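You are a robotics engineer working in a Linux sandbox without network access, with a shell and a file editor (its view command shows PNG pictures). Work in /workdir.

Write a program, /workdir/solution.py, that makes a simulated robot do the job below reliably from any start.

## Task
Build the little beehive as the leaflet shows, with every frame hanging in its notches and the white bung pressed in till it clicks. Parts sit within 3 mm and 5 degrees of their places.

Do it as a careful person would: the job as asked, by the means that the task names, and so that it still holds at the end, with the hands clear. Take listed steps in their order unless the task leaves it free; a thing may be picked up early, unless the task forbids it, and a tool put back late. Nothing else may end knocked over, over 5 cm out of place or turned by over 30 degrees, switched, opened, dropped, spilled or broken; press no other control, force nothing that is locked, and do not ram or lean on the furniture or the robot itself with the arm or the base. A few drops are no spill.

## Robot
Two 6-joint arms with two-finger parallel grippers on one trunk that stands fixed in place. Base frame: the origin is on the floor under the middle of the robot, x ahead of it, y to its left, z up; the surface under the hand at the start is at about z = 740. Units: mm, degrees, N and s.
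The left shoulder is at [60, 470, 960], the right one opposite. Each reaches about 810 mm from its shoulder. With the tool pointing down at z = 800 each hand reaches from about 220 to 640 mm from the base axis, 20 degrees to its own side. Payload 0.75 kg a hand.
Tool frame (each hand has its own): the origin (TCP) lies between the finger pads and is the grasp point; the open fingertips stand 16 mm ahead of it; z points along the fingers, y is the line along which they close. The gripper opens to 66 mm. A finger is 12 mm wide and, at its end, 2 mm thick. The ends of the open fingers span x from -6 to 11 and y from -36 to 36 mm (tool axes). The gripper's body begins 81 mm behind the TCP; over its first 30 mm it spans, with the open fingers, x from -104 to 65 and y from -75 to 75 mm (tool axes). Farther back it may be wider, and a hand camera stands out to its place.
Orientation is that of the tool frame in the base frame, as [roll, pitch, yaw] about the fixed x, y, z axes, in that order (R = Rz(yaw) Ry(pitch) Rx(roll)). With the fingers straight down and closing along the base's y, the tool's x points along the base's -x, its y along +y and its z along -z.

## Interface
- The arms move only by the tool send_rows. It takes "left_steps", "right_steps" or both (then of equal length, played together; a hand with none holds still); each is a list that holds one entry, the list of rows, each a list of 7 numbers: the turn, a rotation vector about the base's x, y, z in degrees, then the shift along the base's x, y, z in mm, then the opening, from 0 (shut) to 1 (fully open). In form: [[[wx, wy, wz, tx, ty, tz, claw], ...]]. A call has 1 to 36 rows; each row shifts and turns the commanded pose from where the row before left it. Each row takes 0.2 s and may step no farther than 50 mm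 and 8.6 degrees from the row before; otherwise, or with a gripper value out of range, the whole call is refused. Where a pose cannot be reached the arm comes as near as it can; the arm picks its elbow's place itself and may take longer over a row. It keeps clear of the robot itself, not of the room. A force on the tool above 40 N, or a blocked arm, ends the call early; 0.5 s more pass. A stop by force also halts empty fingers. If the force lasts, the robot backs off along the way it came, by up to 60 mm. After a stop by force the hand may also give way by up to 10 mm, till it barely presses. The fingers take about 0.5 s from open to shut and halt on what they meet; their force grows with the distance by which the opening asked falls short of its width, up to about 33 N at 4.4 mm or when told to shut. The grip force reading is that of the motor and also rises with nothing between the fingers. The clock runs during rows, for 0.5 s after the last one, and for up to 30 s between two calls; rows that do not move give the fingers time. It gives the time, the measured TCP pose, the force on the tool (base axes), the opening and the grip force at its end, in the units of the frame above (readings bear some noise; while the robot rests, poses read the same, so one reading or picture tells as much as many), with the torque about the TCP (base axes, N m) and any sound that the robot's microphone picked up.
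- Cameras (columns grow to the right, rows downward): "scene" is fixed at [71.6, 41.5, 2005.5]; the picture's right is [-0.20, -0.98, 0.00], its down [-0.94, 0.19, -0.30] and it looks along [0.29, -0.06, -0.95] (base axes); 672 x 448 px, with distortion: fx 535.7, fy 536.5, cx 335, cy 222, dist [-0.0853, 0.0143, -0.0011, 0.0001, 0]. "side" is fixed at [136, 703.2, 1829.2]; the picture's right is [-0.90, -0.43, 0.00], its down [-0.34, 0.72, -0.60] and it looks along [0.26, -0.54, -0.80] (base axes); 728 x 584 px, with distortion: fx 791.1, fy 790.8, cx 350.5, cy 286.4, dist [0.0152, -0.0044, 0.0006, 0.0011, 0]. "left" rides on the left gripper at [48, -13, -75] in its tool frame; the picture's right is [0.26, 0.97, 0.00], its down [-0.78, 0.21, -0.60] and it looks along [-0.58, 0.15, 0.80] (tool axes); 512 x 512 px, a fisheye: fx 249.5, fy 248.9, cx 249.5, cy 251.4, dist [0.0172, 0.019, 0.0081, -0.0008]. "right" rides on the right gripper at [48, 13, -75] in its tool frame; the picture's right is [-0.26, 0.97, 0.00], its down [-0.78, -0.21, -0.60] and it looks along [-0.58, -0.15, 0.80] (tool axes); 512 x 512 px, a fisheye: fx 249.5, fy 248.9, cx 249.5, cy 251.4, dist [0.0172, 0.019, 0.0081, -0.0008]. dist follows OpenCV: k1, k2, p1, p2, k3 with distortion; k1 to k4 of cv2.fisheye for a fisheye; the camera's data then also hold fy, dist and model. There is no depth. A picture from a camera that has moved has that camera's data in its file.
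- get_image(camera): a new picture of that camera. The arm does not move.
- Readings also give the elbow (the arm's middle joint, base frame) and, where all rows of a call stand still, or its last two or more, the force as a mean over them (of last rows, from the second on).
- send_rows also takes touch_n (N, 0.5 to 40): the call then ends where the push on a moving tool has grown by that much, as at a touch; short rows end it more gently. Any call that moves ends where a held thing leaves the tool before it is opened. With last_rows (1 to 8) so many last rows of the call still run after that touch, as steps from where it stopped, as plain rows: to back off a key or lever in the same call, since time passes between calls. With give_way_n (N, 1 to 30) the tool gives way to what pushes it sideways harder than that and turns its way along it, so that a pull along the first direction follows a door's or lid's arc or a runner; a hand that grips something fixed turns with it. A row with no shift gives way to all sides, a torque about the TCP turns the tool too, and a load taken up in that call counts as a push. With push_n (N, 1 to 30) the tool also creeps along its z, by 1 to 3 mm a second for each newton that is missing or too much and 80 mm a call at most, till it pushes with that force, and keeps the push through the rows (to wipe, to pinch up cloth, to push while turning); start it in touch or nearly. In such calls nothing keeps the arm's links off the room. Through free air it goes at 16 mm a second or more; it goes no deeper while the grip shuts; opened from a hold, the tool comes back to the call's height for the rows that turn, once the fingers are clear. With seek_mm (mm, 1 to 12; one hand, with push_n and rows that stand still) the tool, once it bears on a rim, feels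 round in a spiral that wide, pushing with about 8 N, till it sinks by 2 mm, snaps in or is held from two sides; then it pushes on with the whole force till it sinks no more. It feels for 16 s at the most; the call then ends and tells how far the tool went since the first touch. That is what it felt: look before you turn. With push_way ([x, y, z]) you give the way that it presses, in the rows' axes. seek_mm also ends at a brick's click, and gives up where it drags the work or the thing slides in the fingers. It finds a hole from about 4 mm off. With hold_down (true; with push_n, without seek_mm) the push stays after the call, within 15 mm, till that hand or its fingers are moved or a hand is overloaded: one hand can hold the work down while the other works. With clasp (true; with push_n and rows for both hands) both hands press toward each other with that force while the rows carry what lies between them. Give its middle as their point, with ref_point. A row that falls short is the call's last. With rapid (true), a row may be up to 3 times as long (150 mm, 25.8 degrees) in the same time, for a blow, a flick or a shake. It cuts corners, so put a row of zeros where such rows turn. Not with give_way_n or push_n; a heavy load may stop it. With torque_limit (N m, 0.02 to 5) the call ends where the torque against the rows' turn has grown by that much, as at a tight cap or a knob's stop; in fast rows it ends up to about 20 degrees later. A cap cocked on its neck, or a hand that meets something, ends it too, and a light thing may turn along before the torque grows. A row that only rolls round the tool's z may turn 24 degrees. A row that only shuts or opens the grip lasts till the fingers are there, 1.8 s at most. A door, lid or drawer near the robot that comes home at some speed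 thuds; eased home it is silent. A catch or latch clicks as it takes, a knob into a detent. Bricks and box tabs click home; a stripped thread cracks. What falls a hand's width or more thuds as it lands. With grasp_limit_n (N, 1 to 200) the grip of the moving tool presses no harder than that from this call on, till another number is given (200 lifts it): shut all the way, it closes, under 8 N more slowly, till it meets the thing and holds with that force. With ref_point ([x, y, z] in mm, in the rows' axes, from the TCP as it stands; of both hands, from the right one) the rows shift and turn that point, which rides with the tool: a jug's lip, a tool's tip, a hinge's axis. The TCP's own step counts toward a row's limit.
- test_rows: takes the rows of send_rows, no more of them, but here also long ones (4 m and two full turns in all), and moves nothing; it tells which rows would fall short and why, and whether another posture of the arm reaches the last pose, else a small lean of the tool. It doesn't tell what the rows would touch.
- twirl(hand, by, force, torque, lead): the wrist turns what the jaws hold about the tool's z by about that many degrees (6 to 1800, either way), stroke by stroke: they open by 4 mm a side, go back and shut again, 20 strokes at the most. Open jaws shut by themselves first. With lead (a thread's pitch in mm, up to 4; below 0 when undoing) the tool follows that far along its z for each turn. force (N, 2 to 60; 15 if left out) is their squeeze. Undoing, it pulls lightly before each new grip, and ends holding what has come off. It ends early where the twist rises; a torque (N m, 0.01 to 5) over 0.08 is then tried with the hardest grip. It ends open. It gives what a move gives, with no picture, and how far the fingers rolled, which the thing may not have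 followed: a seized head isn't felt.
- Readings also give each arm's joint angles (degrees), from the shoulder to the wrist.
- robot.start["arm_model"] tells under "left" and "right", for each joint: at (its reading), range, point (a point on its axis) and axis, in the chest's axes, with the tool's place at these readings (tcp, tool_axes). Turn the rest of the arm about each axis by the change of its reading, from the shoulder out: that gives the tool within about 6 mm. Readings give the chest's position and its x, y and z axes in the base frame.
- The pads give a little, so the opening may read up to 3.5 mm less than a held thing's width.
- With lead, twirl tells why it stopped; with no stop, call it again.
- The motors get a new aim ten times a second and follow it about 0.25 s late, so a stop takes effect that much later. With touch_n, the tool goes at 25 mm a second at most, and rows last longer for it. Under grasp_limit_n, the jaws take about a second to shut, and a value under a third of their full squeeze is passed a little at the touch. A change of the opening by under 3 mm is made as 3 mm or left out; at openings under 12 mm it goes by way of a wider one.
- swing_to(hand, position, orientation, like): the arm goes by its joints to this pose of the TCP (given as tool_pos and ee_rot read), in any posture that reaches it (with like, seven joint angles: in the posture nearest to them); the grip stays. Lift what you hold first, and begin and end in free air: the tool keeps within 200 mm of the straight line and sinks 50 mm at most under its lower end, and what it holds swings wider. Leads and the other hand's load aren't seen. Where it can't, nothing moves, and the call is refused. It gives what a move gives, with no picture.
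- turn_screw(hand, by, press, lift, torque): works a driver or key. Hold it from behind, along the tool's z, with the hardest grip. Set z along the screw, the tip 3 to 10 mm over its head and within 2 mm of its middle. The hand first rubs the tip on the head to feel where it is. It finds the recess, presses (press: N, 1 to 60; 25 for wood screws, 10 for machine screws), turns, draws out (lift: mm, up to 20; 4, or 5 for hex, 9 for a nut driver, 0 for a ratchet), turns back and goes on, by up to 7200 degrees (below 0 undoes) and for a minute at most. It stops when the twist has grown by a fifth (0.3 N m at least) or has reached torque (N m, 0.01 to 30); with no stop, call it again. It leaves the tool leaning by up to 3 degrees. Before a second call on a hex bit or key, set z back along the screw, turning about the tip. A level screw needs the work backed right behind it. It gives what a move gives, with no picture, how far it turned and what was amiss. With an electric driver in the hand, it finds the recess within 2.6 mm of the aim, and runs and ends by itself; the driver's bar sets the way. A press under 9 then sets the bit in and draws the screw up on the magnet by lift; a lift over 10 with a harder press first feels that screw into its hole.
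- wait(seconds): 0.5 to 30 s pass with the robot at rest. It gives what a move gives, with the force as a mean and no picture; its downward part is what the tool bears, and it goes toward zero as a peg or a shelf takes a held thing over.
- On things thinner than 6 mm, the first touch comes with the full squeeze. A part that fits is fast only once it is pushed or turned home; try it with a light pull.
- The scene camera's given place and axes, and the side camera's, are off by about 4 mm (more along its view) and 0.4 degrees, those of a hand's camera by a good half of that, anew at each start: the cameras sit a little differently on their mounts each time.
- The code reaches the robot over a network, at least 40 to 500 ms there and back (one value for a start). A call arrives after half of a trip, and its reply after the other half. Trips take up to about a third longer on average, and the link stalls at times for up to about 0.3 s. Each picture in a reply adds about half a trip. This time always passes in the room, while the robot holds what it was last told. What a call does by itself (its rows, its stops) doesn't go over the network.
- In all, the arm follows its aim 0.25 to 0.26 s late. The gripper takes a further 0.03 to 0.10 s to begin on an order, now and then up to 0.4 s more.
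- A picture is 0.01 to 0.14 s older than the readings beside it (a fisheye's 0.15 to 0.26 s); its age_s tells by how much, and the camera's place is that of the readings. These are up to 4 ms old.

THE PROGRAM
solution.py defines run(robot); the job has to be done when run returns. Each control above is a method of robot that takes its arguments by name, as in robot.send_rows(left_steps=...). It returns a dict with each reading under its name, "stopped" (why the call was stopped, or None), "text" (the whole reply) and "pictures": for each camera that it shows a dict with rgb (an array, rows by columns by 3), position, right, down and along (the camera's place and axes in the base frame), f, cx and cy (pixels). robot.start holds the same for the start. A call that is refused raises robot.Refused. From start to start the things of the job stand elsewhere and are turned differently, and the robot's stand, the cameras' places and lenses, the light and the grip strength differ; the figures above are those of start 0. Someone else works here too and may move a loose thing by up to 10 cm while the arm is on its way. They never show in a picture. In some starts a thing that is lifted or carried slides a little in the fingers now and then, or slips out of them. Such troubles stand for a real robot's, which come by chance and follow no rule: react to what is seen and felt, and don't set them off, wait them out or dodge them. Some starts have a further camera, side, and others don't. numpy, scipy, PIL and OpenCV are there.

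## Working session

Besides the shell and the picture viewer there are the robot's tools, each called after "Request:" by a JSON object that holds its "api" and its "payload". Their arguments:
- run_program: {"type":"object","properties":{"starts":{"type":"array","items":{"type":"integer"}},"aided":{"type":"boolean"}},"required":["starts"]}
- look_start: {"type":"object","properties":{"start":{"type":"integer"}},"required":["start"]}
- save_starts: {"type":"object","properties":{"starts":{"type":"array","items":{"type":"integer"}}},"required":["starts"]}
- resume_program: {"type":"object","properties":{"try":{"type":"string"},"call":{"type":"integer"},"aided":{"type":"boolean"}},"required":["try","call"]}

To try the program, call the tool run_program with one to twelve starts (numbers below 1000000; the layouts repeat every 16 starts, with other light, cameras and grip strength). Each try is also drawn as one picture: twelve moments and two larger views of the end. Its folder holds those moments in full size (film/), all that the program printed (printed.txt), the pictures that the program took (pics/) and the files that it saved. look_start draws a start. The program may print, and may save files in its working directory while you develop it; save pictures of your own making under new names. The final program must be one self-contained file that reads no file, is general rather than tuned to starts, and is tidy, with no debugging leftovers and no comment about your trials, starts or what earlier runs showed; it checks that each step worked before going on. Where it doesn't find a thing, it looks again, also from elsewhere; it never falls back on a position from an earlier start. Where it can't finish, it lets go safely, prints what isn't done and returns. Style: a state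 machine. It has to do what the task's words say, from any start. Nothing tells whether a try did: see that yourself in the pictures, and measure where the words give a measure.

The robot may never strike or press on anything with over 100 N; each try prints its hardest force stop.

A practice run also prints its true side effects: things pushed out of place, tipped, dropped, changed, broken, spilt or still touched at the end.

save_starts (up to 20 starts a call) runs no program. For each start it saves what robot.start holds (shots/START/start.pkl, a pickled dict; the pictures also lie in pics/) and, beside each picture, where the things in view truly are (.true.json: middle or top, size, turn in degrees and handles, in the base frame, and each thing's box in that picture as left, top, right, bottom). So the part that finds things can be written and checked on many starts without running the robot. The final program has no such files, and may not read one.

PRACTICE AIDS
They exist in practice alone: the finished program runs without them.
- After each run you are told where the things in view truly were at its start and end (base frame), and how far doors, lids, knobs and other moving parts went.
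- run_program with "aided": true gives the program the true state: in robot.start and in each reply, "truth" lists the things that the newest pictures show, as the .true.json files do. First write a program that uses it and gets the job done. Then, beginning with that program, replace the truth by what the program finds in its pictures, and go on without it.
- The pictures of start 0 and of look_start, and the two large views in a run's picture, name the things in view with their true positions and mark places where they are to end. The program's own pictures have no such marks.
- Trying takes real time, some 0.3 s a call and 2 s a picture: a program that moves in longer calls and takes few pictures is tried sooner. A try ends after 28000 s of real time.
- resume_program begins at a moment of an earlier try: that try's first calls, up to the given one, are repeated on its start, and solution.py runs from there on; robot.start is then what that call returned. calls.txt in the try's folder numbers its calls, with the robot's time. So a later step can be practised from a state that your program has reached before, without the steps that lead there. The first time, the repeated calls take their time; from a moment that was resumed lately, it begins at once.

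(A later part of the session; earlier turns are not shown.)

```bash
cd /workdir && cat src/c_belief.py src/d_sight.py
```

```text
# ---------------------------------------------------------------------------------------------------- kinematics

SHOULDER = {'left': (60, 470, 960), 'right': (60, -470, 960)}
UPPER_ARM, FOREARM, HAND = np.hypot(60, 300), 300.0, 199.8
ELBOW_SET = np.degrees(np.arctan2(60, 300))
JOINT_OFFSETS = ((0, 0, 0), (0, 0, 0), (60, 0, 300), (0, 0, FOREARM), (0, 0, 0), (0, 0, HAND))
JOINT_AXES = np.eye(3)[[2, 1, 1, 2, 1, 2]]
CAMERA_MOUNT = {'left': at(47.8, -13.4, -75.5, -104.83) @ turned(x=36.63) @ turned(z=180),
                'right': at(48.1, 12.6, -75.05, -75.17) @ turned(x=36.63) @ turned(z=180)}


def links(q):
    """The poses of an arm's six links, seen from its shoulder; the last one is the tool's."""
    return list(itertools.accumulate(map(pose, JOINT_OFFSETS, JOINT_AXES * np.asarray(q)[:, None]), np.matmul))


def joints_for(T):
    """Joint angles for tool poses seen from the shoulder; the arm is straight where one is too far."""
    x, y, z = np.moveaxis(T[..., :3, 3] - HAND * T[..., :3, 2], -1, 0)
    bend = np.arccos(np.clip((x * x + y * y + z * z - UPPER_ARM ** 2 - FOREARM ** 2) / (2 * UPPER_ARM * FOREARM), -1, 1))
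    slope = np.arctan2(np.hypot(x, y), z) - np.arctan2(FOREARM * np.sin(bend), UPPER_ARM + FOREARM * np.cos(bend))
    waist = np.arctan2(y, x)
    c, s = np.cos(waist)[..., None], np.sin(waist)[..., None]
    outward, across, up = c * T[..., 0, :] + s * T[..., 1, :], c * T[..., 1, :] - s * T[..., 0, :], T[..., 2, :]
    c, s = np.cos(slope + bend)[..., None], np.sin(slope + bend)[..., None]
    under, ahead = c * outward - s * up, s * outward + c * up
    q = (waist, slope, bend, np.arctan2(across[..., 2], under[..., 2]), np.arccos(np.clip(ahead[..., 2], -1, 1)),
         np.arctan2(ahead[..., 1], -ahead[..., 0]))
    return np.degrees(np.stack(q, -1)) + (0, -ELBOW_SET, ELBOW_SET, 0, 0, 0)


def strain(q):
    """How awkward postures are: 0 if easy, 1 at the edge of what the arm can be trusted with."""
    easy = np.array([(-100, -60, 60, -130, 35, -135), (100, 60, 135, 130, 108, 135)])
    edge = np.array([(-130, -85, 28, -166, 14, -166), (130, 68, 155, 166, 122, 166)])
    return np.maximum(np.maximum((q - easy[0]) / (edge[0] - easy[0]), (q - easy[1]) / (edge[1] - easy[1])).max(-1), 0)


# ---------------------------------------------------------------------------------------------------- belief

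class Belief:
    """A Kalman filter over small corrections, six numbers each, to a tree of frames."""

    def __init__(self):
        self.frames = []
        self.covariance = np.zeros((0, 0))

    def add(self, frame):
        self.frames.append(frame)
        self.covariance = np.pad(self.covariance, (0, 6))
        return slice(len(self.covariance) - 6, len(self.covariance))

    def correct(self, change):
        for frame in self.frames:
            frame.correct(change[frame.slot])

    def save(self):
        return self.covariance.copy(), [dict(vars(frame)) for frame in self.frames]

    def restore(self, saved):
        self.covariance = saved[0].copy()
        for frame, values in zip(self.frames, saved[1]):
            frame.__dict__ = dict(values)


class Frame:
    """A frame whose pose in its parent (or in the room) is known only so well."""

    def __init__(self, belief, parent, local, spread):
        self.belief, self.slot = belief, belief.add(self)
        self.put(parent, local, spread)

    @property
    def pose(self):
        return self.parent.pose @ self.local if self.parent else self.local

    def own_motion(self):
        return adjoint(self.pose)

    def motion(self):
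        """How the frame moves with each of the filter's numbers."""
        J = self.parent.motion() if self.parent else np.zeros((6, len(self.belief.covariance)))
        J[:, self.slot] += self.own_motion()
        return J

    def correct(self, change):
        self.local = self.local @ pose(change[:3], change[3:])

    def put(self, parent, local, spread):
        """Forgets where the frame was and places it anew."""
        self.parent, self.local = parent, local
        self.belief.covariance[self.slot] = self.belief.covariance[:, self.slot] = 0
        self.loosen(spread)

    def loosen(self, spread, axes=np.eye(4)):
        """Allows that the frame has moved by about so much, along and round axes that are given in its own."""
        modes = adjoint(axes) * spread
        self.belief.covariance[self.slot, self.slot] += modes @ modes.T

    def hand_to(self, parent):
        """Lets the frame ride with another parent from where it is now."""
        T, P = self.pose, self.belief.covariance
        rows = adjoint(inverse(T)) @ (self.motion() - (parent.motion() if parent else 0))
        P[self.slot] = rows @ P
        P[:, self.slot] = P @ rows.T
        self.parent, self.local = parent, inverse(parent.pose) @ T if parent else T

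    def rides_on(self, frame):
        return self is frame or self.parent is not None and self.parent.rides_on(frame)


class Joints(Frame):
    """The end of an arm; its six numbers are what the joints' readings are off by."""

    def __init__(self, belief, shoulder):
        self.reading, self.error = np.zeros(6), np.zeros(6)
        super().__init__(belief, shoulder, np.eye(4), (1, 1, 1, 3, 3, 4))

    def read(self, q):
        self.reading, self.local = q, links(q + self.error)[-1]

    def own_motion(self):
        chain = links(self.reading + self.error)
        return np.array([adjoint(self.parent.pose @ T)[:, 3:] @ axis for T, axis in zip(chain, JOINT_AXES)]).T

    def correct(self, change):
        self.error = self.error + change
        self.read(self.reading)


class Body(Frame):
    """A thing of the kit. Of its edge samples, the last picture should have shown so many, and this part did match."""

    def __init__(self, belief, kind, parent=None, local=None, spread=(0,) * 6):
        super().__init__(belief, parent, at(z=TABLE_Z) if local is None else local, spread)
        self.kind, self.shape = kind, shape_of(kind)
        self.found, self.shown, self.match = False, 0, 0

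    @property
    def root(self):
        return self.parent.root if isinstance(self.parent, Body) else self


def placed(bodies, T=np.eye(4)):
    return [(body.shape, T @ body.pose) for body in bodies]


# ---------------------------------------------------------------------------------------------------- pictures

COLOUR_LOW, COLOUR_STEP, COLOUR_BINS = np.array([3.1, -0.8, -1.2]), np.array([0.15, 0.03, 0.03]), (20, 70, 64)


def tones(logs):
    """Brightness, redness and blueness of logarithmic colours."""
    return logs @ np.array([[0, 1, 0], [1, -1, -1], [0, 0, 1]], np.float32)


def colour_bin(logs):
    cell = ((tones(logs) - COLOUR_LOW) / COLOUR_STEP + 0.5).astype(int)
    return np.ravel_multi_index(np.moveaxis(cell, -1, 0), COLOUR_BINS, mode='clip')


@functools.lru_cache(None)
def likeness():
    """How well each colour bin suits each material, from 0 to 1. Anything suits the background."""
    bins = np.indices(COLOUR_BINS).reshape(3, -1).T * COLOUR_STEP + COLOUR_LOW
    table = np.ones((BACKGROUND + 1, len(bins)), np.float32)
    for row, (shade, middle, lit) in zip(table, PALETTE.values()):
        ramp = tones(np.log(np.vstack([np.linspace(shade, middle, 6), np.linspace(middle, lit, 4)]) + 25))
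        row[:] = np.exp(-0.5 * np.min([(((bins - c) / (0.16, 0.055, 0.055)) ** 2).sum(1) for c in ramp], 0))
    return table


class Camera(Frame):
    """A camera's true place, and the tint in which it shows the table."""
    tint, checked = None, False


class Picture:
    """One picture with its lens, balanced on the table's colour, and with the robot's own dark shape masked."""

    def __init__(self, shot, camera):
        self.camera = camera
        self.focal = np.array([shot['f'], shot.get('fy', shot['f'])], float)
        self.centre = np.array([shot['cx'], shot['cy']], float)
        self.fisheye = shot.get('model') == 'fisheye'
        self.distortion = np.array(shot.get('dist', (0,) * 5), float)
        rgb = cv2.GaussianBlur(np.float32(shot['rgb']), (0, 0), 0.6)
        self.size = np.array(rgb.shape[1::-1])
        rgb *= self.balance(rgb)
        self.logs = np.log(rgb + 25)
        soft = cv2.GaussianBlur(rgb, (0, 0), 1.0)
        dark = np.uint8((soft.max(2) < 85) & (np.ptp(soft, axis=2) < 16))
        _, label, stats, _ = cv2.connectedComponentsWithStats(cv2.morphologyEx(dark, cv2.MORPH_OPEN, np.ones((3, 3))))
        self.hidden = cv2.dilate(np.uint8((stats[:, cv2.CC_STAT_AREA] > 2000)[label] & (label > 0)), np.ones((9, 9)))

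    @staticmethod
    def given_pose(shot):
        axes = np.c_[shot['right'], shot['down'], shot['along']]
        return pose(shot['position'], turn_of(axes))

    def balance(self, rgb):
        """Gains that give the commonest wood colour the table's value."""
        table = np.array(PALETTE['table'][1], np.float32)
        sample = tones(np.log(rgb[::4, ::4].reshape(-1, 3) + 1))
        sample = sample[sample[:, 0] > np.log(70)]
        if self.camera.tint is None:
            count, red, blue = np.histogram2d(*sample[:, 1:].T, bins=50, range=((0, 0.5), (-0.65, -0.15)))
            i, j = np.unravel_index(ndimage.gaussian_filter(count, 2, mode='constant').argmax(), count.shape)
            self.camera.tint = np.array([red[i], blue[j]]) + 0.005
        wood = sample[norm(sample[:, 1:] - self.camera.tint, axis=1) < 0.04, 0]
        level = np.median(wood) if len(wood) > 100 else np.log(table[1])
        return np.float32(table / np.exp(level + np.insert(self.camera.tint, 1, 0)))

    def project(self, points):
        """Pixels of points that are given in the camera's axes."""
        k = self.distortion
        if self.fisheye:
            off = np.hypot(points[..., 0], points[..., 1]) + 1e-9
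            angle = np.arctan2(off, points[..., 2])
            flat = points[..., :2] * (angle * np.polyval([*k[3::-1], 1], angle ** 2) / off)[..., None]
        else:
            x, y = np.moveaxis(np.clip(points[..., :2] / np.maximum(points[..., 2:], 1), -1.3, 1.3), -1, 0)
            r2 = x * x + y * y
            gain = 1 + r2 * (k[0] + r2 * (k[1] + r2 * k[4])) + 2 * (k[2] * y + k[3] * x)
            flat = np.stack([x * gain + k[3] * r2, y * gain + k[2] * r2], -1)
        return flat * self.focal + self.centre

    def rays(self, pixels):
        flat = ((np.asarray(pixels, float) - self.centre) / self.focal).reshape(-1, 1, 2)
        flat = (cv2.fisheye if self.fisheye else cv2).undistortPoints(flat, np.eye(3), self.distortion)[:, 0]
        return unit(np.c_[flat, np.ones(len(flat))])

    def shows(self, points):
        """Which of these points (camera axes) fall in the picture and beside the robot."""
        pixels = self.project(points)
        column, row = np.clip(pixels, 0, self.size - 1).astype(int).T
        inside = ((pixels > 4) & (pixels < self.size - 5)).all(1) & (unit(points)[:, 2] > 0.35)
        return inside & (self.hidden[row, column] == 0)


# ---------------------------------------------------------------------------------------------------- edge matching

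class Edges:
    """Sample points on the edges that a picture should show, and the evidence for them along their normals."""

    def __init__(self, picture, poses, body, points, tangents, sides):
        self.picture, self.body, self.sides = picture, body, sides
        self.pixel = picture.project(points)
        self.along = unit(picture.project(points + 0.1 * tangents) - self.pixel)
        self.normal = self.along[:, ::-1] * (-1, 1)
        slope = np.stack([((picture.project(points + 0.01 * e) - self.pixel) * self.normal).sum(1) * 100
                          for e in np.eye(3)], 1)
        self.share = np.where(sides[0] != sides[1], 1.0, 0.35)
        self.weight = self.share / (1 + (0.3 * norm(slope, axis=1)) ** 2)
        self.shift = np.zeros((len(body), 6 * len(poses)))      # pixels per small motion of each body
        motion = np.c_[slope, np.radians(np.cross(points, slope))]
        for i, T in enumerate(poses):
            self.shift[body == i, 6 * i:6 * i + 6] = motion[body == i] @ adjoint(T)

    @classmethod
    def of(cls, picture, bodies):
        view = placed(bodies, inverse(picture.camera.pose))
        samples = []
        for i, (shape, T) in enumerate(view):
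            points, tangents = apply(T, shape.edge), shape.tangent @ T[:3, :3].T
            spacing = shape.EDGE_STEP * picture.focal[0] * norm(np.cross(points, tangents), axis=1) / (points ** 2).sum(1)
            keep = np.flatnonzero(shape.rank < spacing / (4 if picture.fisheye else 2.5))
            keep = keep[picture.shows(points[keep])]
            samples.append((np.full(len(keep), i), points[keep], tangents[keep]))
        body, points, tangents = map(np.concatenate, zip(*samples))
        rays = unit(points)
        aside = np.cross(rays, tangents)
        seen = (cast(rays, view)[0] > norm(points, axis=1) - 0.8) & (norm(aside, axis=1) > 0.15)
        body, points, tangents, rays, aside = (v[seen] for v in (body, points, tangents, rays, unit(aside)))
        hits = [cast(unit(rays + side / picture.focal[0] * aside), view)[1:] for side in (-1.2, 1.2)]
        owner, material, face = np.array(hits).transpose(1, 0, 2)
        keep = ((material[0] != material[1]) | (face[0] != face[1])) & (owner == body).any(0)
        return cls(picture, [T for _, T in view], body[keep], points[keep], tangents[keep], material[:, keep])

    def scan(self, reach, masked=True):
        """Measures, every half pixel up to reach on both sides, the contrast and how like the edge it looks."""
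        steps = np.arange(-reach - 2, reach + 2.01, 0.5)
        line = self.pixel[:, None] + steps[:, None] * self.normal[:, None]
        logs = sum(cv2.remap(self.picture.logs, np.float32(line + off * self.along[:, None]), None, cv2.INTER_CUBIC,
                             borderMode=cv2.BORDER_REPLICATE) for off in (-1.3, 0, 1.3)) / 3
        change = (logs[:, 6:-2] - logs[:, 2:-6]) / 2
        self.steps = steps[4:-4]
        self.contrast = np.sqrt(change.mean(2) ** 2 + 6 * change.var(2))
        bins = colour_bin(logs)
        suits = likeness()[self.sides[0][:, None], bins[:, :-8]] * likeness()[self.sides[1][:, None], bins[:, 8:]]
        self.evidence = self.contrast ** 2 / (self.contrast ** 2 + 0.045 ** 2) * (0.15 + 0.85 * suits ** 0.2)
        if masked:
            self.evidence *= cv2.remap(self.picture.hidden, np.float32(line[:, 4:-4]), None, cv2.INTER_NEAREST) == 0

    def search(self, rows, start, modes, rng):
        """The mix of modes (pixels per sample, unit prior) that lays these samples best on the evidence."""
        spread = np.sqrt((modes ** 2).sum(1).mean())
        if spread < 1.2:
            return np.zeros(modes.shape[1])
        every = slice(None, None, len(rows) // 500 + 1)
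        rows, start, modes = rows[every], start[every], modes[every]
        evidence = self.evidence[rows] - ndimage.uniform_filter1d(self.evidence[rows], 41, 1)
        mean, scatter = np.zeros(modes.shape[1]), 1.5 * np.eye(modes.shape[1])
        for blur in np.geomspace(np.clip(spread, 2, 6), 1.5, 6):
            mixes = rng.multivariate_normal(mean, scatter, 600, check_valid='ignore')
            index = np.clip((mixes @ modes.T + start - self.steps[0]) * 2 + 0.5, 0, len(self.steps) - 1).astype(int)
            score = ndimage.gaussian_filter1d(evidence, blur, 1)[np.arange(len(rows)), index] @ self.share[rows]
            best = mixes[np.argsort(0.003 * (mixes ** 2).sum(1) - score / (self.share[rows].sum() + 10))[:25]]
            mean, scatter = best.mean(0), 1.2 * np.cov(best.T)
        return best[0]

    def nearest(self, expected, width):
        """For each sample the offset of the likeliest contrast peak near the expected one, and its evidence."""
        c = self.contrast
        peak = (c[:, 1:-1] > c[:, :-2]) & (c[:, 1:-1] >= c[:, 2:])
        worth = peak * self.evidence[:, 1:-1]
        pull = np.exp(-0.5 * ((self.steps[1:-1] - expected[:, None]) / width) ** 2)
        i, j = np.arange(len(c)), (worth * c[:, 1:-1] ** 0.3 * pull).argmax(1)
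        before, top, after = c[i, j], c[i, j + 1], c[i, j + 2]
        return self.steps[j + 1] + 0.25 * np.clip((after - before) / (2 * top - before - after + 1e-9), -1, 1), worth[i, j]

    def fit(self, prior, motion, origin, widths):
        """Robust fit of the bodies' motions. Gives them, their information, and each body's samples and match."""
        count = len(prior) // 6
        expected = np.bincount(self.body, self.share, count)
        trusted = np.ones(count)
        for width in widths:
            offset, worth = self.nearest(self.shift @ (motion - origin), width)
            offset += self.shift @ origin
            for _ in range(3):
                weight = trusted[self.body] * self.weight * worth / (1 + (2 * (offset - self.shift @ motion) / width) ** 2) ** 2
                information = self.shift.T @ (self.shift * weight[:, None])
                motion = np.linalg.solve(np.eye(len(prior)) + prior @ information, prior @ self.shift.T @ (weight * offset))
            agrees = np.minimum(2 * worth, 1) * self.share * (abs(offset - self.shift @ motion) * np.sqrt(self.weight / self.share) < 1)
            match = np.bincount(self.body, agrees, count) / np.maximum(expected, 1)
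            trusted = (match > GOOD_MATCH) & (expected >= 8)
        return motion, information, expected * (expected >= 8), match * (expected >= 8)


GOOD_MATCH = 0.45
MODEL_ERROR = (0.12, 0.12, 0.12, 0.08, 0.08, 0.08)
FINGER_OUTLINE = (((-13.7, 36.6, -15), (-1.5, 32.9, 15.8)), ((-1.5, 32.9, 15.8), (8.4, 33.1, 15.7)),
                  ((7.9, 37.1, 15), (12.5, 46.8, -8)))


def root_of(covariance):
    values, vectors = np.linalg.eigh(covariance)
    return vectors * np.sqrt(np.maximum(values, 1e-10))


class Sighting:
    """Brings the belief in line with one picture of some frames."""

    def __init__(self, picture, frames):
        self.picture, self.frames, self.belief = picture, frames, picture.camera.belief
        self.eye = picture.camera.motion()
        self.rows = np.vstack([adjoint(inverse(f.pose)) @ (f.motion() - self.eye) for f in frames])
        self.gain = self.belief.covariance @ self.rows.T
        self.prior = self.rows @ self.gain + np.diag(np.square(MODEL_ERROR * len(frames)))
        self.applied = np.zeros(len(self.gain))

    def adopt(self, motion, information=None):
        change = self.gain @ np.linalg.solve(self.prior, motion)
        self.belief.correct(change - self.applied)
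        self.applied = change
        if information is not None:
            learnt = np.linalg.solve(np.eye(len(motion)) + information @ self.prior, information)
            P = self.belief.covariance - self.gain @ learnt @ self.gain.T
            self.belief.covariance = (P + P.T) / 2

    def rough_motion(self, edges, rng):
        """Searches first for the camera's error, which all bodies share, then for each body's own."""
        P = self.belief.covariance
        eye = adjoint(inverse(self.picture.camera.pose)) @ self.eye
        shared = np.linalg.solve(root_of(eye @ P @ eye.T), eye @ self.gain).T
        own = self.prior - shared @ shared.T
        motion = shared @ edges.search(np.arange(len(edges.body)), np.zeros(len(edges.body)), edges.shift @ shared, rng)
        for i in np.flatnonzero(np.bincount(edges.body) > 12):
            rows, part = np.flatnonzero(edges.body == i), slice(6 * i, 6 * i + 6)
            modes = root_of(own[part, part])
            motion[part] += modes @ edges.search(rows, edges.shift[rows] @ motion, edges.shift[rows, part] @ modes, rng)
        return motion

    def match_bodies(self, rng):
        for body in self.frames:
            body.shown = body.match = 0
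        edges = Edges.of(self.picture, self.frames)
        if len(edges.body) < 12:
            return
        spread = np.sqrt(np.percentile((edges.shift @ self.prior * edges.shift).sum(1), 98))
        edges.scan(int(np.clip(3 * spread + 4, 8, 45)))
        motion = self.rough_motion(edges, rng)
        motion = edges.fit(self.prior, motion, 0 * motion, (3, 2))[0]
        self.adopt(motion)
        edges = Edges.of(self.picture, self.frames)
        if len(edges.body) < 12:
            return self.adopt(0 * motion)
        edges.scan(5)
        motion, information, *counts = edges.fit(self.prior, motion, self.rows @ self.applied, (2, 1.5, 1.5))
        self.adopt(motion, information)
        for body, shown, match in zip(self.frames, *counts):
            body.shown, body.match = shown, match

    def match_fingers(self, rng):
        """Finds how a hand's camera sits, from the outline of the fully open fingers."""
        T = inverse(self.picture.camera.local)
        lines = np.array([np.array(line)[::side] * (1, side, 1) for side in (1, -1) for line in FINGER_OUTLINE])
        points = np.linspace(lines[:, 0], lines[:, 1], 12)[2:-2].reshape(-1, 3)
        tangents = np.tile(unit(lines[:, 1] - lines[:, 0]), (8, 1))
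        sides = np.repeat([[BACKGROUND], [MATERIALS.index('robot')]], len(points), 1)
        edges = Edges(self.picture, [T], np.zeros(len(points), int), apply(T, points), tangents @ T[:3, :3].T, sides)
        edges.scan(25, masked=False)
        modes = root_of(self.prior)
        motion = modes @ edges.search(np.arange(len(points)), np.zeros(len(points)), edges.shift @ modes, rng)
        motion, information, _, (match,) = edges.fit(self.prior, motion, 0 * motion, (3, 2))
        if match > 0.7:
            self.adopt(motion, information / 4)
        return match > 0.7
```

```bash
cd /workdir && cat src/e_find.py src/f_arm.py src/g_grips.py
```

```text
# ---------------------------------------------------------------------------------------------------- finding things

WORK_AREA = np.array([(120, -800), (1000, 800)])
WHOLE_AREA = np.array([(x, y) for x, y in zip(WORK_AREA[[0, 0, 1, 1], 0], WORK_AREA[[0, 1, 1, 0], 1])])


class Template:
    """Points with their materials on a thing, and just outside its outline, as seen from each of many sides."""
    INSIDE, OUTSIDE, GRID = 150, 60, 72

    def __init__(self, parts, rng):
        corners = np.vstack([apply(T, shape.corners) for shape, T in parts])
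        self.middle, self.radius = (corners.min(0) + corners.max(0)) / 2, norm(np.ptp(corners, axis=0)) / 2
        up, around = np.linspace(0.995, 0.35, 36), np.arange(36) * 2.4
        self.sides = np.c_[np.sqrt(1 - up * up) * np.cos(around), np.sqrt(1 - up * up) * np.sin(around), up]
        self.points, self.material = map(np.array, zip(*(self.view(parts, side, rng) for side in self.sides)))

    def view(self, parts, side, rng):
        eye, right = self.middle + 1000 * side, unit(np.cross(side, (0, 0, 1)))
        ticks, cell = np.linspace(-self.radius - 12, self.radius + 12, self.GRID, retstep=True)
        rays = unit(ticks[:, None, None] * right + ticks[:, None] * np.cross(side, right) - 1000 * side).reshape(-1, 3)
        depth, body, material, _ = cast(rays, [(shape, pose(-eye) @ T) for shape, T in parts])
        gap, (row, column) = ndimage.distance_transform_edt(body.reshape(self.GRID, -1) < 0, cell, return_indices=True)
        chance = (body >= 0) * (np.bincount(material, body >= 0)[material] + 10) ** -0.85     # rare colours tell most
        chosen = np.r_[rng.choice(len(rays), self.INSIDE, p=chance / chance.sum()),
                       np.resize(rng.permutation(np.flatnonzero((gap > 4) & (gap < 13))), self.OUTSIDE)]
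        source = (row * self.GRID + column).ravel()[chosen]
        return np.float32(eye + rays[chosen] * depth[source, None]), material[source]


class Finder:
    """Searches a whole picture for a thing that rests on the table, by its colours and outline."""

    def __init__(self, picture, rng):
        self.picture, self.rng = picture, rng
        self.bins = colour_bin(picture.logs)
        count = np.bincount(self.bins.ravel(), minlength=np.prod(COLOUR_BINS)).reshape(COLOUR_BINS)
        common = ndimage.gaussian_filter(count / count.sum(), (1, 1.8, 1.8)).ravel()
        self.odds = np.clip(np.log(likeness() / likeness().sum(1, keepdims=True) / (common + 2e-5) + 0.25), None, 2)
        self.odds[BACKGROUND] = 2 * likeness()[MATERIALS.index('table')] ** 0.3 - 1
        self.pixels = np.indices(self.bins.shape)[::-1, ::2, ::2].reshape(2, -1).T
        self.rays = picture.rays(self.pixels)
        self.open = picture.hidden == 0

    def leave_out(self, bodies):
        """Pixels that these bodies account for count neither for nor against another."""
        covered = np.zeros(self.bins.shape, np.uint8)
        column, row = self.pixels[cast(self.rays, placed(bodies, inverse(self.picture.camera.pose)))[1] >= 0].T
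        covered[row, column] = 1
        self.open &= cv2.dilate(covered, np.ones((4, 4))) == 0

    def score(self, template, guesses):
        """How well the picture bears out guesses (x, y, yaw) of the template's middle."""
        eye = self.picture.camera.pose
        turns = Rotation.from_euler('z', guesses[:, 2:], degrees=True).as_matrix()
        offset = np.c_[guesses[:, :2], np.full(len(guesses), template.middle[2])] - eye[:3, 3]
        side = (np.einsum('nij,ni->nj', turns, offset) @ template.sides.T).argmin(1)
        points = (template.points[side] - template.middle) @ (eye[:3, :3].T @ turns).transpose(0, 2, 1)
        pixels = np.rint(self.picture.project(points + (offset @ eye[:3, :3])[:, None])).astype(int)
        inside = np.clip(pixels, 0, self.picture.size - 1)
        row, column = inside[..., 1], inside[..., 0]
        bins, counts = self.bins[row, column], self.open[row, column] & (inside == pixels).all(2)
        own, table = self.odds[template.material[side], bins] * counts, self.odds[BACKGROUND, bins] * counts
        return own[:, :template.INSIDE].mean(1) + (0.7 * table - 0.5 * np.maximum(own, 0))[:, template.INSIDE:].mean(1)

    def guesses(self, template, count, spot, within):
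        """Places that put some point of the thing on a pixel of that point's colour."""
        eye = self.picture.camera.pose
        rays = self.rays @ eye[:3, :3].T
        rays /= np.minimum(rays[:, 2:], -0.05)
        spots = eye[:2, 3] + rays[:, :2] * (template.middle[2] - eye[2, 3])
        column, row = self.pixels.T
        usable = self.open[row, column] & ((spots > WORK_AREA[0]) & (spots < WORK_AREA[1])).all(1)
        usable &= norm(spots - spot, axis=1) < within + template.radius
        points, materials = template.points[:, :template.INSIDE], template.material[:, :template.INSIDE]
        kinds = np.setdiff1d(materials, BACKGROUND)
        found = [np.zeros((0, 3))]
        for material in kinds:
            chance = usable * np.maximum(self.odds[material, self.bins[row, column]], 0) ** 4
            if chance.any():
                ray = self.rng.choice(rays, count // len(kinds), p=chance / chance.sum())
                point = self.rng.choice(points[materials == material], len(ray))
                yaw = self.rng.uniform(-180, 180, (len(ray), 1))
                lever = Rotation.from_euler('z', yaw, degrees=True).apply(template.middle - point)
                found.append(np.c_[(eye[:3, 3] + ray * (point[:, 2:] - eye[2, 3]) + lever)[:, :2], yaw])
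        return np.vstack(found)

    def find(self, parts, spot, within):
        """Scores and shifts over the table that fit these (shape, pose) pairs to the picture, the best first."""
        template = Template(parts, self.rng)
        guesses = self.guesses(template, 4000, spot, within)
        guesses = guesses[np.argsort(-self.score(template, guesses))] if len(guesses) else guesses
        scale = np.array([1, 1, np.degrees(1 / template.radius)])
        results = []
        while len(guesses) and len(results) < 6:
            best = guesses[:1]
            guesses = guesses[(norm((guesses - best)[:, :2], axis=1) > 30) | (abs(wrap(guesses - best)[:, 2]) > 60 * scale[2])]
            for step in (12, 8, 5, 3, 2, 1.5):
                near = np.vstack([best, self.rng.choice(best, 90) + self.rng.normal(0, step, (90, 3)) * scale])
                score = self.score(template, near)
                best = near[np.argsort(-score)[:6]]
            x, y, yaw = best.mean(0)
            results.append((score.max(), at(x, y, 0, yaw) @ at(*-template.middle[:2])))
        results.sort(key=lambda result: -result[0])
        return [result for result in results if result[0] > max(0.3, results[0][0] - 0.8)]


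# ---------------------------------------------------------------------------------------------------- arms

class Setback(Exception):
    """A step did not work as meant."""


class Lost(Setback):
    """A thing that the job needs can't be found or taken."""


FULL_OPENING = 66.0
FINGERTIP = np.array([3.4, 0, 15.7])
PAD = pose(FINGERTIP - (0, 0, 8))
# Cuts through a finger: z, x from, x to, how far the inner face stands back, how far the outer one stands out.
FINGER_CUTS = np.array([(-73, -23, 22, 5, 29), (-51, -29, 28, 4, 26), (-34, -22, 19, 3, 23), (-16, -15, 15, 2, 16.5),
                        (0, -8, 11, 1, 8.5), (15.8, -2, 9, 0, 2)])
MODELS['hand'] = [box('robot', (-40, 24), 78, (-104, -73)), box('robot', (-40, 24), 45, (-230, -104)),
                  box('robot', (-116, -40), 23, (-138, -96)), box('robot', (24, 64), 24, (-92, -72)),
                  box('robot', 26, 32, (-73, -34)), box('robot', 16, 22, (-34, -8)), box('robot', (-6, 10), 12, (-8, 16))]


@functools.lru_cache(None)
def skin(kind, step=9):
    """Points all over a model, to test it against others."""
    shape, points = shape_of(kind), []
    for middle, half, is_round in zip(shape.middle, shape.half, shape.round):
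        grid = np.array(list(itertools.product(*(np.linspace(-1, 1, int(2 * h / step) + 2) for h in half))))
        grid = grid[abs(grid).max(1) == 1]
        if is_round:
            grid[:, :2] /= np.maximum(norm(grid[:, :2], axis=1, keepdims=True), 1)
        points.append(middle + half * grid)
    return np.vstack(points)


@functools.lru_cache(None)
def hand_skin(opening):
    """Points all over the gripper at this opening, in the tool's axes."""
    body = skin('hand', 16)
    points = list(body[body[:, 2] < -70])
    for z in np.r_[np.linspace(15.8, -10, 9), np.linspace(-16, -70, 9)]:
        low, high, inner, outer = (np.interp(z, FINGER_CUTS[:, 0], column) for column in FINGER_CUTS.T[1:])
        across = [(x, outer) for x in np.linspace(low, high, int((high - low) / 6) + 2)]
        across += itertools.product((low, high), np.linspace(inner, outer, int((outer - inner) / 6) + 2)[:-1])
        points += [(x, side * (opening / 2 + y), z) for x, y in across for side in (-1, 1)]
    return np.array(points)


def tool_pose(tip, yaw, tilt):
    """The tool with its fingertips here, pointing down and tilted toward the yaw, its camera underneath."""
    return at(*tip, yaw) @ turned(y=180 - tilt) @ pose(-FINGERTIP)


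class Arm:
    """One arm. It is steered by joint angles, with the lead that each joint's friction asks for."""
    WOBBLE = np.array([0.25, 0.25, 0.25, 0.08, 0.08, 0.08])

    def __init__(self, robot, belief, side):
        self.robot, self.side = robot, side
        self.shoulder = Frame(belief, None, pose(SHOULDER[side]), (6, 3, 2, 0.4, 0.4, 0.01))
        self.joints = Joints(belief, self.shoulder)
        self.tool = Frame(belief, self.joints, np.eye(4), self.WOBBLE)
        self.camera = Camera(belief, self.tool, CAMERA_MOUNT[side], (2.5, 2.5, 2.5, 0.25, 0.25, 0.25))
        self.opening, self.load = FULL_OPENING, None
        self.parked = np.array([20 if side == 'left' else -20, -15, 100, 0, 75, 0])
        self.command, self.command_known = None, False
        self.learnt, self.drift, self.urge = np.zeros((2, 6)), np.zeros(6), np.zeros(6)
        self.clicks = 0
        self.note(robot.start)

    def note(self, reply):
        turn = Rotation.from_euler('xyz', reply[self.side + '_ee_rot'], degrees=True).as_rotvec(degrees=True)
        self.read(pose(reply[self.side + '_tool_pos'], turn))
        self.width, self.force = reply[self.side + '_gripper_width'], np.array(reply[self.side + '_contact_force'])
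        self.clicks += 'click' in reply.get('text', '')
        return reply

    def read(self, T):
        q = joints_for(inverse(pose(SHOULDER[self.side])) @ T)
        kept = np.exp(-abs(q - self.joints.reading).max() / 4)
        P, slot = self.tool.belief.covariance, self.tool.slot
        P[slot] *= kept
        P[:, slot] *= kept
        self.tool.local = between(np.eye(4), self.tool.local, kept)
        self.tool.loosen(self.WOBBLE * np.sqrt(1 - kept ** 2))
        self.joints.read(q)

    def as_read(self, q):
        return pose(SHOULDER[self.side]) @ links(q)[-1]

    def pose_at(self, q):
        return self.shoulder.pose @ links(q + self.joints.error)[-1] @ self.tool.local

    def posture(self, T):
        """The readings at which the tool truly has these poses."""
        return joints_for(inverse(self.shoulder.pose) @ T @ inverse(self.tool.local)) - self.joints.error

    def leads(self, q):
        """How far the command must lie from the reading to turn each joint down (row 0) or up (row 1)."""
        elbow = UPPER_ARM * np.sin(np.radians(q[1] + ELBOW_SET))
        weight = 2.9 * elbow + 1.7 * FOREARM * np.sin(np.radians(q[1] + q[2]))
        return self.learnt + self.drift + np.array([(-0.14, -0.4 - 0.002 * weight, -0.85, -0.15, -0.27, -0.15),
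                                                    (0.14, -0.1, 0, 0.15, 0.27, 0.15)])

    def swing(self, q):
        """Goes to a posture by the robot's own planner, which also sets the command afresh."""
        T = self.as_read(q)
        angles = Rotation.from_matrix(T[:3, :3]).as_euler('xyz', degrees=True)
        mirror = -1 if self.side == 'left' else 1
        like = np.insert(q * (mirror, 1, 1, mirror, 1, mirror), 2, 0)
        self.note(self.robot.swing_to(hand=self.side, position=T[:3, 3].tolist(), orientation=angles.tolist(),
                                      like=like.tolist()))
        self.command, self.command_known, self.urge = T, True, np.zeros(6)

    def send(self, rows):
        rows = [[*map(float, row), self.opening / FULL_OPENING] for row in rows]
        for first in range(0, len(rows), 36):
            reply = self.note(self.robot.send_rows(**{self.side + '_steps': [rows[first:first + 36]]}))
            trouble = reply['stopped'] or next((key for key in reply if 'out of reach' in key), None)
            if trouble:
                self.command, self.command_known, self.urge = self.as_read(self.joints.reading), False, np.zeros(6)
                raise Setback(f'the {self.side} arm stopped: {trouble}')

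    def rows_to(self, order, step=45):
        T = self.as_read(np.maximum(order + self.urge, (-180, -180, 23, -180, -180, -180)))
        turn, shift = turn_of(T @ inverse(self.command)), (T - self.command)[:3, 3]
        count = int(max(norm(shift) / step, norm(turn) / 8.4)) + 1
        self.command = T
        return [np.r_[turn, shift] / count] * count

    def follow(self, postures, urge=None):
        """Passes through postures. In touch with something, each joint is urged on by so many degrees;
        in free air the joints' friction is learnt on the way."""
        start = here = self.joints.reading
        order = joints_for(inverse(pose(SHOULDER[self.side])) @ self.command) - self.urge
        self.urge = np.zeros(6) if urge is None else urge
        self.drift = self.drift * np.exp(-abs(postures[-1] - start).max() / 15)
        way, rows = np.zeros(6, int), []
        for q in postures:
            moves = abs(q - here) > 0.02
            way, here = np.where(moves, np.sign(q - here), way), np.where(moves, q, here)
            lead = np.where(way < 0, *self.leads(q))
            if not rows:
                rows = self.rows_to(np.where(moves, start + lead, order))      # takes up the slack first
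            order = np.where(moves, q + lead, order)
            rows += self.rows_to(order)
        self.send(rows + [np.zeros(6)])
        if urge is None:
            q = self.joints.reading
            used = np.array([way < 0, way > 0]) & ((q - start) * way > 0.04)
            surprise = used * np.clip(order - q - self.leads(q), -0.8, 0.8)
            self.learnt += 0.15 * surprise
            self.drift += 0.5 * surprise.sum(0)

    def relax(self):
        """Stays where it is and presses on nothing."""
        self.urge = np.zeros(6)
        self.send(self.rows_to(self.joints.reading + self.leads(self.joints.reading).mean(0), 15))

    def line(self, *poses, start=None, spacing=15):
        """Postures along straight lines through true tool poses."""
        path = []
        for A, B in zip((self.tool.pose if start is None else start, *poses), poses):
            distance, angle = apart(A, B)
            path += [between(A, B, part) for part in np.linspace(0, 1, int((distance + 3 * angle) / spacing) + 2)[1:]]
        return self.posture(np.array(path))

    def within_reach(self, T):
        """The pose, drawn level toward the shoulder if it is too far."""
        wrist = apply(T, (0, 0, -HAND)) - self.shoulder.pose[:3, 3]
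        excess = norm(wrist[:2]) - np.sqrt(max(597 ** 2 - wrist[2] ** 2, 0))
        return at(*-max(excess, 0) * unit(wrist[:2])) @ T

    def crossings(self, A, B):
        """Two ways from pose A to pose B: one that keeps a load upright, and one straight through the joints."""
        first, last = self.posture(A), self.posture(B)
        change = abs(last - first)
        parts = np.linspace(0, 1, int(max(norm(change[:3] / (4.2, 4.2, 6.5)), norm(change[3:]) / 8)) + 2)
        straight = first + parts[:, None] * (last - first)
        headings = [wrap(yaw_of(T @ turned(z=90)) - 90 - q[0]) + q[0] for T, q in ((A, first), (B, last))]
        upright = []
        for part, q in zip(parts, straight):
            T = turned(z=np.interp(part, (0, 1), headings)) @ between(turned(z=-headings[0]) @ A, turned(z=-headings[1]) @ B, part)
            T[:3, 3] = apply(self.pose_at(q), (0, 0, -HAND)) + HAND * T[:3, 2]
            upright.append(T)
        return self.posture(np.array(upright)), straight

    def step_to(self, frame, goal):
        """The posture that brings a pose riding with the tool near its goal, sparing the joints that stick most."""
        tolerance = np.array([0.3, 0.3, 0.7, 0.5, 0.5, 0.2])
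        J = adjoint(inverse(frame)) @ self.joints.own_motion() / tolerance[:, None]
        miss = inverse(frame) @ goal
        miss = np.r_[miss[:3, 3], turn_of(miss)] / tolerance
        return self.joints.reading + np.linalg.solve(J.T @ J + np.diag([0.05, 0.3, 0.3, 0.05, 0.05, 0.05]), J.T @ miss)

    def guide(self, local, goal, free=True, insist=False):
        """Moves an upright frame that rides with the tool straight to a goal. Insisting adds to the last push."""
        for attempt in range(1 if insist else 3):
            frame = self.tool.pose @ local
            (distance, angle), miss = apart(frame, goal), (goal - frame)[:3, 3]
            if attempt and norm(miss / (0.5, 0.5, 1.5)) < 1 and angle < 0.6:
                return
            path = self.line(goal @ inverse(local), spacing=9) if distance + 3 * angle > 9 else [self.step_to(frame, goal)]
            if strain(np.array(path)).max() > 1.18:
                raise Setback(f'the {self.side} arm is at the end of its reach')
            self.follow(path, None if free else self.urge + insist * (path[-1] - self.joints.reading))

    def rise(self, height):
        self.follow(self.line(self.within_reach(at(z=height) @ self.tool.pose), spacing=10))

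    def open_to(self, opening):
        self.opening = float(np.clip(opening, 0, FULL_OPENING))
        self.send([np.zeros(6)] * 3)


# ---------------------------------------------------------------------------------------------------- seats and grips

class Seat:
    """A part's place: the poses that count, the stations (shift along, height, lean) on the way down to it,
    how far the part may slide home by itself, and the kind of part whose play moves the place."""

    def __init__(self, kind, place, yaws, approach, slide=0, guide=None):
        self.kind, self.poses = kind, [place @ turned(z=yaw) for yaw in yaws]
        self.approach, self.above, self.slide, self.guide = approach, approach[0][1], slide, guide

    def stations(self, place, slide, side=1):
        """The part's poses on its way down; a leaning part leads with one side's corner."""
        first, side = self.poses[0], side if self.approach[0][2] else 1
        return [first @ at(side * along, 0, height) @ turned(y=side * lean) @ inverse(first) @ place
                for along, height, lean in self.approach if height > slide + 5] + [at(z=slide) @ place]

    def hive(self):
        """What stands before this part goes in."""
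        return [(shape_of('floor'), np.eye(4))] + [(shape_of(s.kind), s.poses[0]) for s in LEAFLET[:LEAFLET.index(self)]]


def straight(*heights):
    return [(0, height, 0) for height in heights]


def corner_first(lean):
    """One corner enters its groove, is moved to the groove's back, and the other corner follows."""
    return [(-2.5, 140, lean), (-2.5, 125.5, lean), (0.5, 123, lean), (0.3, 114, 0.6 * lean), *straight(90, 45)]


EITHER = (0, 180)
LEAFLET = [
    Seat('side wall', at(0, 62, FLOOR_TOP), [0], corner_first(3), slide=40),
    Seat('side wall', at(0, -62, FLOOR_TOP), [0], corner_first(3), slide=40),
    Seat('end wall', at(107, 0, FLOOR_TOP, -90), EITHER, corner_first(5), slide=40),
    Seat('entrance wall', at(-107, 0, FLOOR_TOP, -90), [0], corner_first(5), slide=40),
    Seat('gate', at(-114.7, 0, FLOOR_TOP, -90), [0], straight(112, 50, 39, 29), slide=12, guide='entrance wall'),
    Seat('feeder', at(77, 0, FLOOR_TOP), EITHER, [(-5, 140, 0), (-5, 105, 0), (-2, 85, 0), (0, 10, 0)], slide=3),
    Seat('excluder', at(EXCLUDER_NOTCH, 0, WALL_TOP), EITHER, straight(115, 102, 80, 11), slide=4, guide='side wall'),
    *(Seat('frame', at(x, 0, WALL_TOP), EITHER, straight(100, 22, 11), slide=4, guide='side wall') for x in FRAME_NOTCHES),
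    Seat('crown board', at(z=WALL_TOP), [0], straight(45, 30, 18)),
    Seat('bung', at(76, 0, WALL_TOP - 2), range(0, 360, 30), straight(40, 12), guide='crown board'),
    Seat('roof', at(z=WALL_TOP), EITHER, straight(48, 31, 18)),
]

# Ridges to take a thing by: middle of the top, yaw, width, places along it, depth of the tips, depth per cos(tilt).
HANDLES = {
    'side wall': [((0, 0, 100), 0, 10, range(-75, 76, 15), 20, 12)],
    'end wall': [((0, 0, 100), 0, 10, range(-40, 41, 10), 12, 12)],
    'entrance wall': [((0, 0, 100), 0, 10, range(-40, 41, 10), 12, 12)],
    'gate': [((0, -9, 51.5), 90, 24, [0], 10, 3)],
    'feeder': [((0, 0, 84), 0, 12.4, (-5, 0, 5), 10, 3), ((15.5, 0, 84), 90, 2.6, (-20, 20), 12, 3),
               ((-15.5, 0, 84), 90, 2.6, (-20, 20), 12, 3)],
    'excluder': [((0, 0, 0), 90, 8, range(-40, 41, 10), 9, 4)],
    'frame': [((0, 0, 0), 90, 18, range(-40, 41, 10), 8, 3)],
    'crown board': [((0, 0, 21.6), 0, 16, range(-20, 21, 10), 13, 0)],
    'bung': [((0, 0, 19.6), yaw, 30, [0], 9.5, 0) for yaw in range(0, 180, 30)],
    'roof': [((0, 0, 55), 0, 17, range(-20, 21, 5), 15.5, 0)],
    'floor': [((x, y, POST_TOP), yaw, 23.4, (-10, 0, 10), 20, 3) for x in (-107, 107) for y in (-62, 62) for yaw in (0, 90)],
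}
WEIGHT = {'side wall': 1.0, 'end wall': 0.55, 'entrance wall': 0.55, 'feeder': 0.6, 'crown board': 1.0, 'roof': 3.0}
TILTS = (-20, 0, 10, 20, 30, 40, 50, 60, 68)
HOVER = 55


class Grip:
    """Where the tool is in a thing's axes while it holds the thing."""

    def __init__(self, tool, width, cost):
        self.tool, self.width, self.cost = tool, width, cost

    def room(self, T, obstacles, gap):
        """The gripper's clearance, opened by this gap, while the thing is at T."""
        return clearance(apply(T @ self.tool, hand_skin(round(min(self.width + gap, FULL_OPENING)))), obstacles, 8)


@functools.lru_cache(None)
def grips_of(kind):
    grips = []
    for top, yaw, width, places, depth, more in HANDLES[kind]:
        for side, place, tilt in itertools.product((0, 180), places, TILTS):
            sin, cos = np.sin(np.radians(tilt)), np.cos(np.radians(tilt))
            tool = at(*top, yaw + side) @ tool_pose((place, 0, 5.5 * abs(sin) - depth - more * cos), 0, tilt)
            lever = 0 if kind == 'floor' else norm((tool @ PAD)[:2, 3]) * WEIGHT.get(kind, 0.4)
            grip = Grip(tool, width, (lever / 50) ** 2 + ((tilt - 15) / 55) ** 2)
            if grip.room(np.eye(4), [(shape_of(kind), np.eye(4))], 5) > 1:
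                grips.append(grip)
    return grips


@functools.lru_cache(None)
def ways_into(seat):
    """(grip, the part's pose in the hive, the height at which the fingers let go, cost) for all that fit."""
    ways = []
    for grip, T in itertools.product(grips_of(seat.kind), seat.poses):
        for slide in np.unique(np.linspace(0, seat.slide, 5 if seat.slide > 10 else 2)):
            room = grip.room(at(z=slide) @ T, seat.hive, 4)
            if room > 1:
                ways.append((grip, T, slide, grip.cost + 0.4 * slide / max(seat.slide, 1) + max(0, 4 - room) / 6))
                break
    return ways


def effort(q):
    """The cost of working in these postures."""
    awkward = strain(q)
    return np.where(awkward < 1, 2 * awkward ** 4, np.inf)


def picks_of(arm, part, obstacles):
    """The cost, and the part's lean, for each grip by which an arm can take a part from where it is.
    A wall that is too far away can be tipped toward the arm in its rack."""
    grips, picks = grips_of(part.kind), {}
    tools = np.array([grip.tool for grip in grips])
    in_rack = part.root.kind == 'rack'
    lift = 25 if in_rack or part.root.kind in ('block', part.kind) else 100
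    for lean in (0, -7, 7, -13, 13) if in_rack else (0,):
        T = part.pose @ turned(x=lean)
        costs = np.maximum(*(effort(arm.posture(T @ at(z=z) @ tools)) for z in (0, lift))) / 2 + (lean / 8) ** 2
        for grip, cost in zip(grips, costs):
            if (cost < picks.get(grip, [np.inf])[0] and grip.room(T, obstacles, 12 + 3.5 * abs(lean)) > 1.5
                    and grip.room(at(z=HOVER) @ T, obstacles, FULL_OPENING) > 6):
                picks[grip] = cost, lean
    return picks


def hooks_of(kind):
    """Grips that are rolled toward either finger: too skew to lift a thing, but good to draw it over the table."""
    hooks = []
    for grip, roll in itertools.product(grips_of(kind), (-30, -20, -10, 0, 10, 20, 30)):
        rise = (grip.width / 2 + 7) * abs(np.sin(np.radians(roll)))
        tool = at(z=rise) @ grip.tool @ pose(FINGERTIP, (roll, 0, 0)) @ pose(-FINGERTIP)
        hooks.append(Grip(tool, grip.width + abs(roll) / 4, grip.cost + (roll / 20) ** 2))
    return hooks
```

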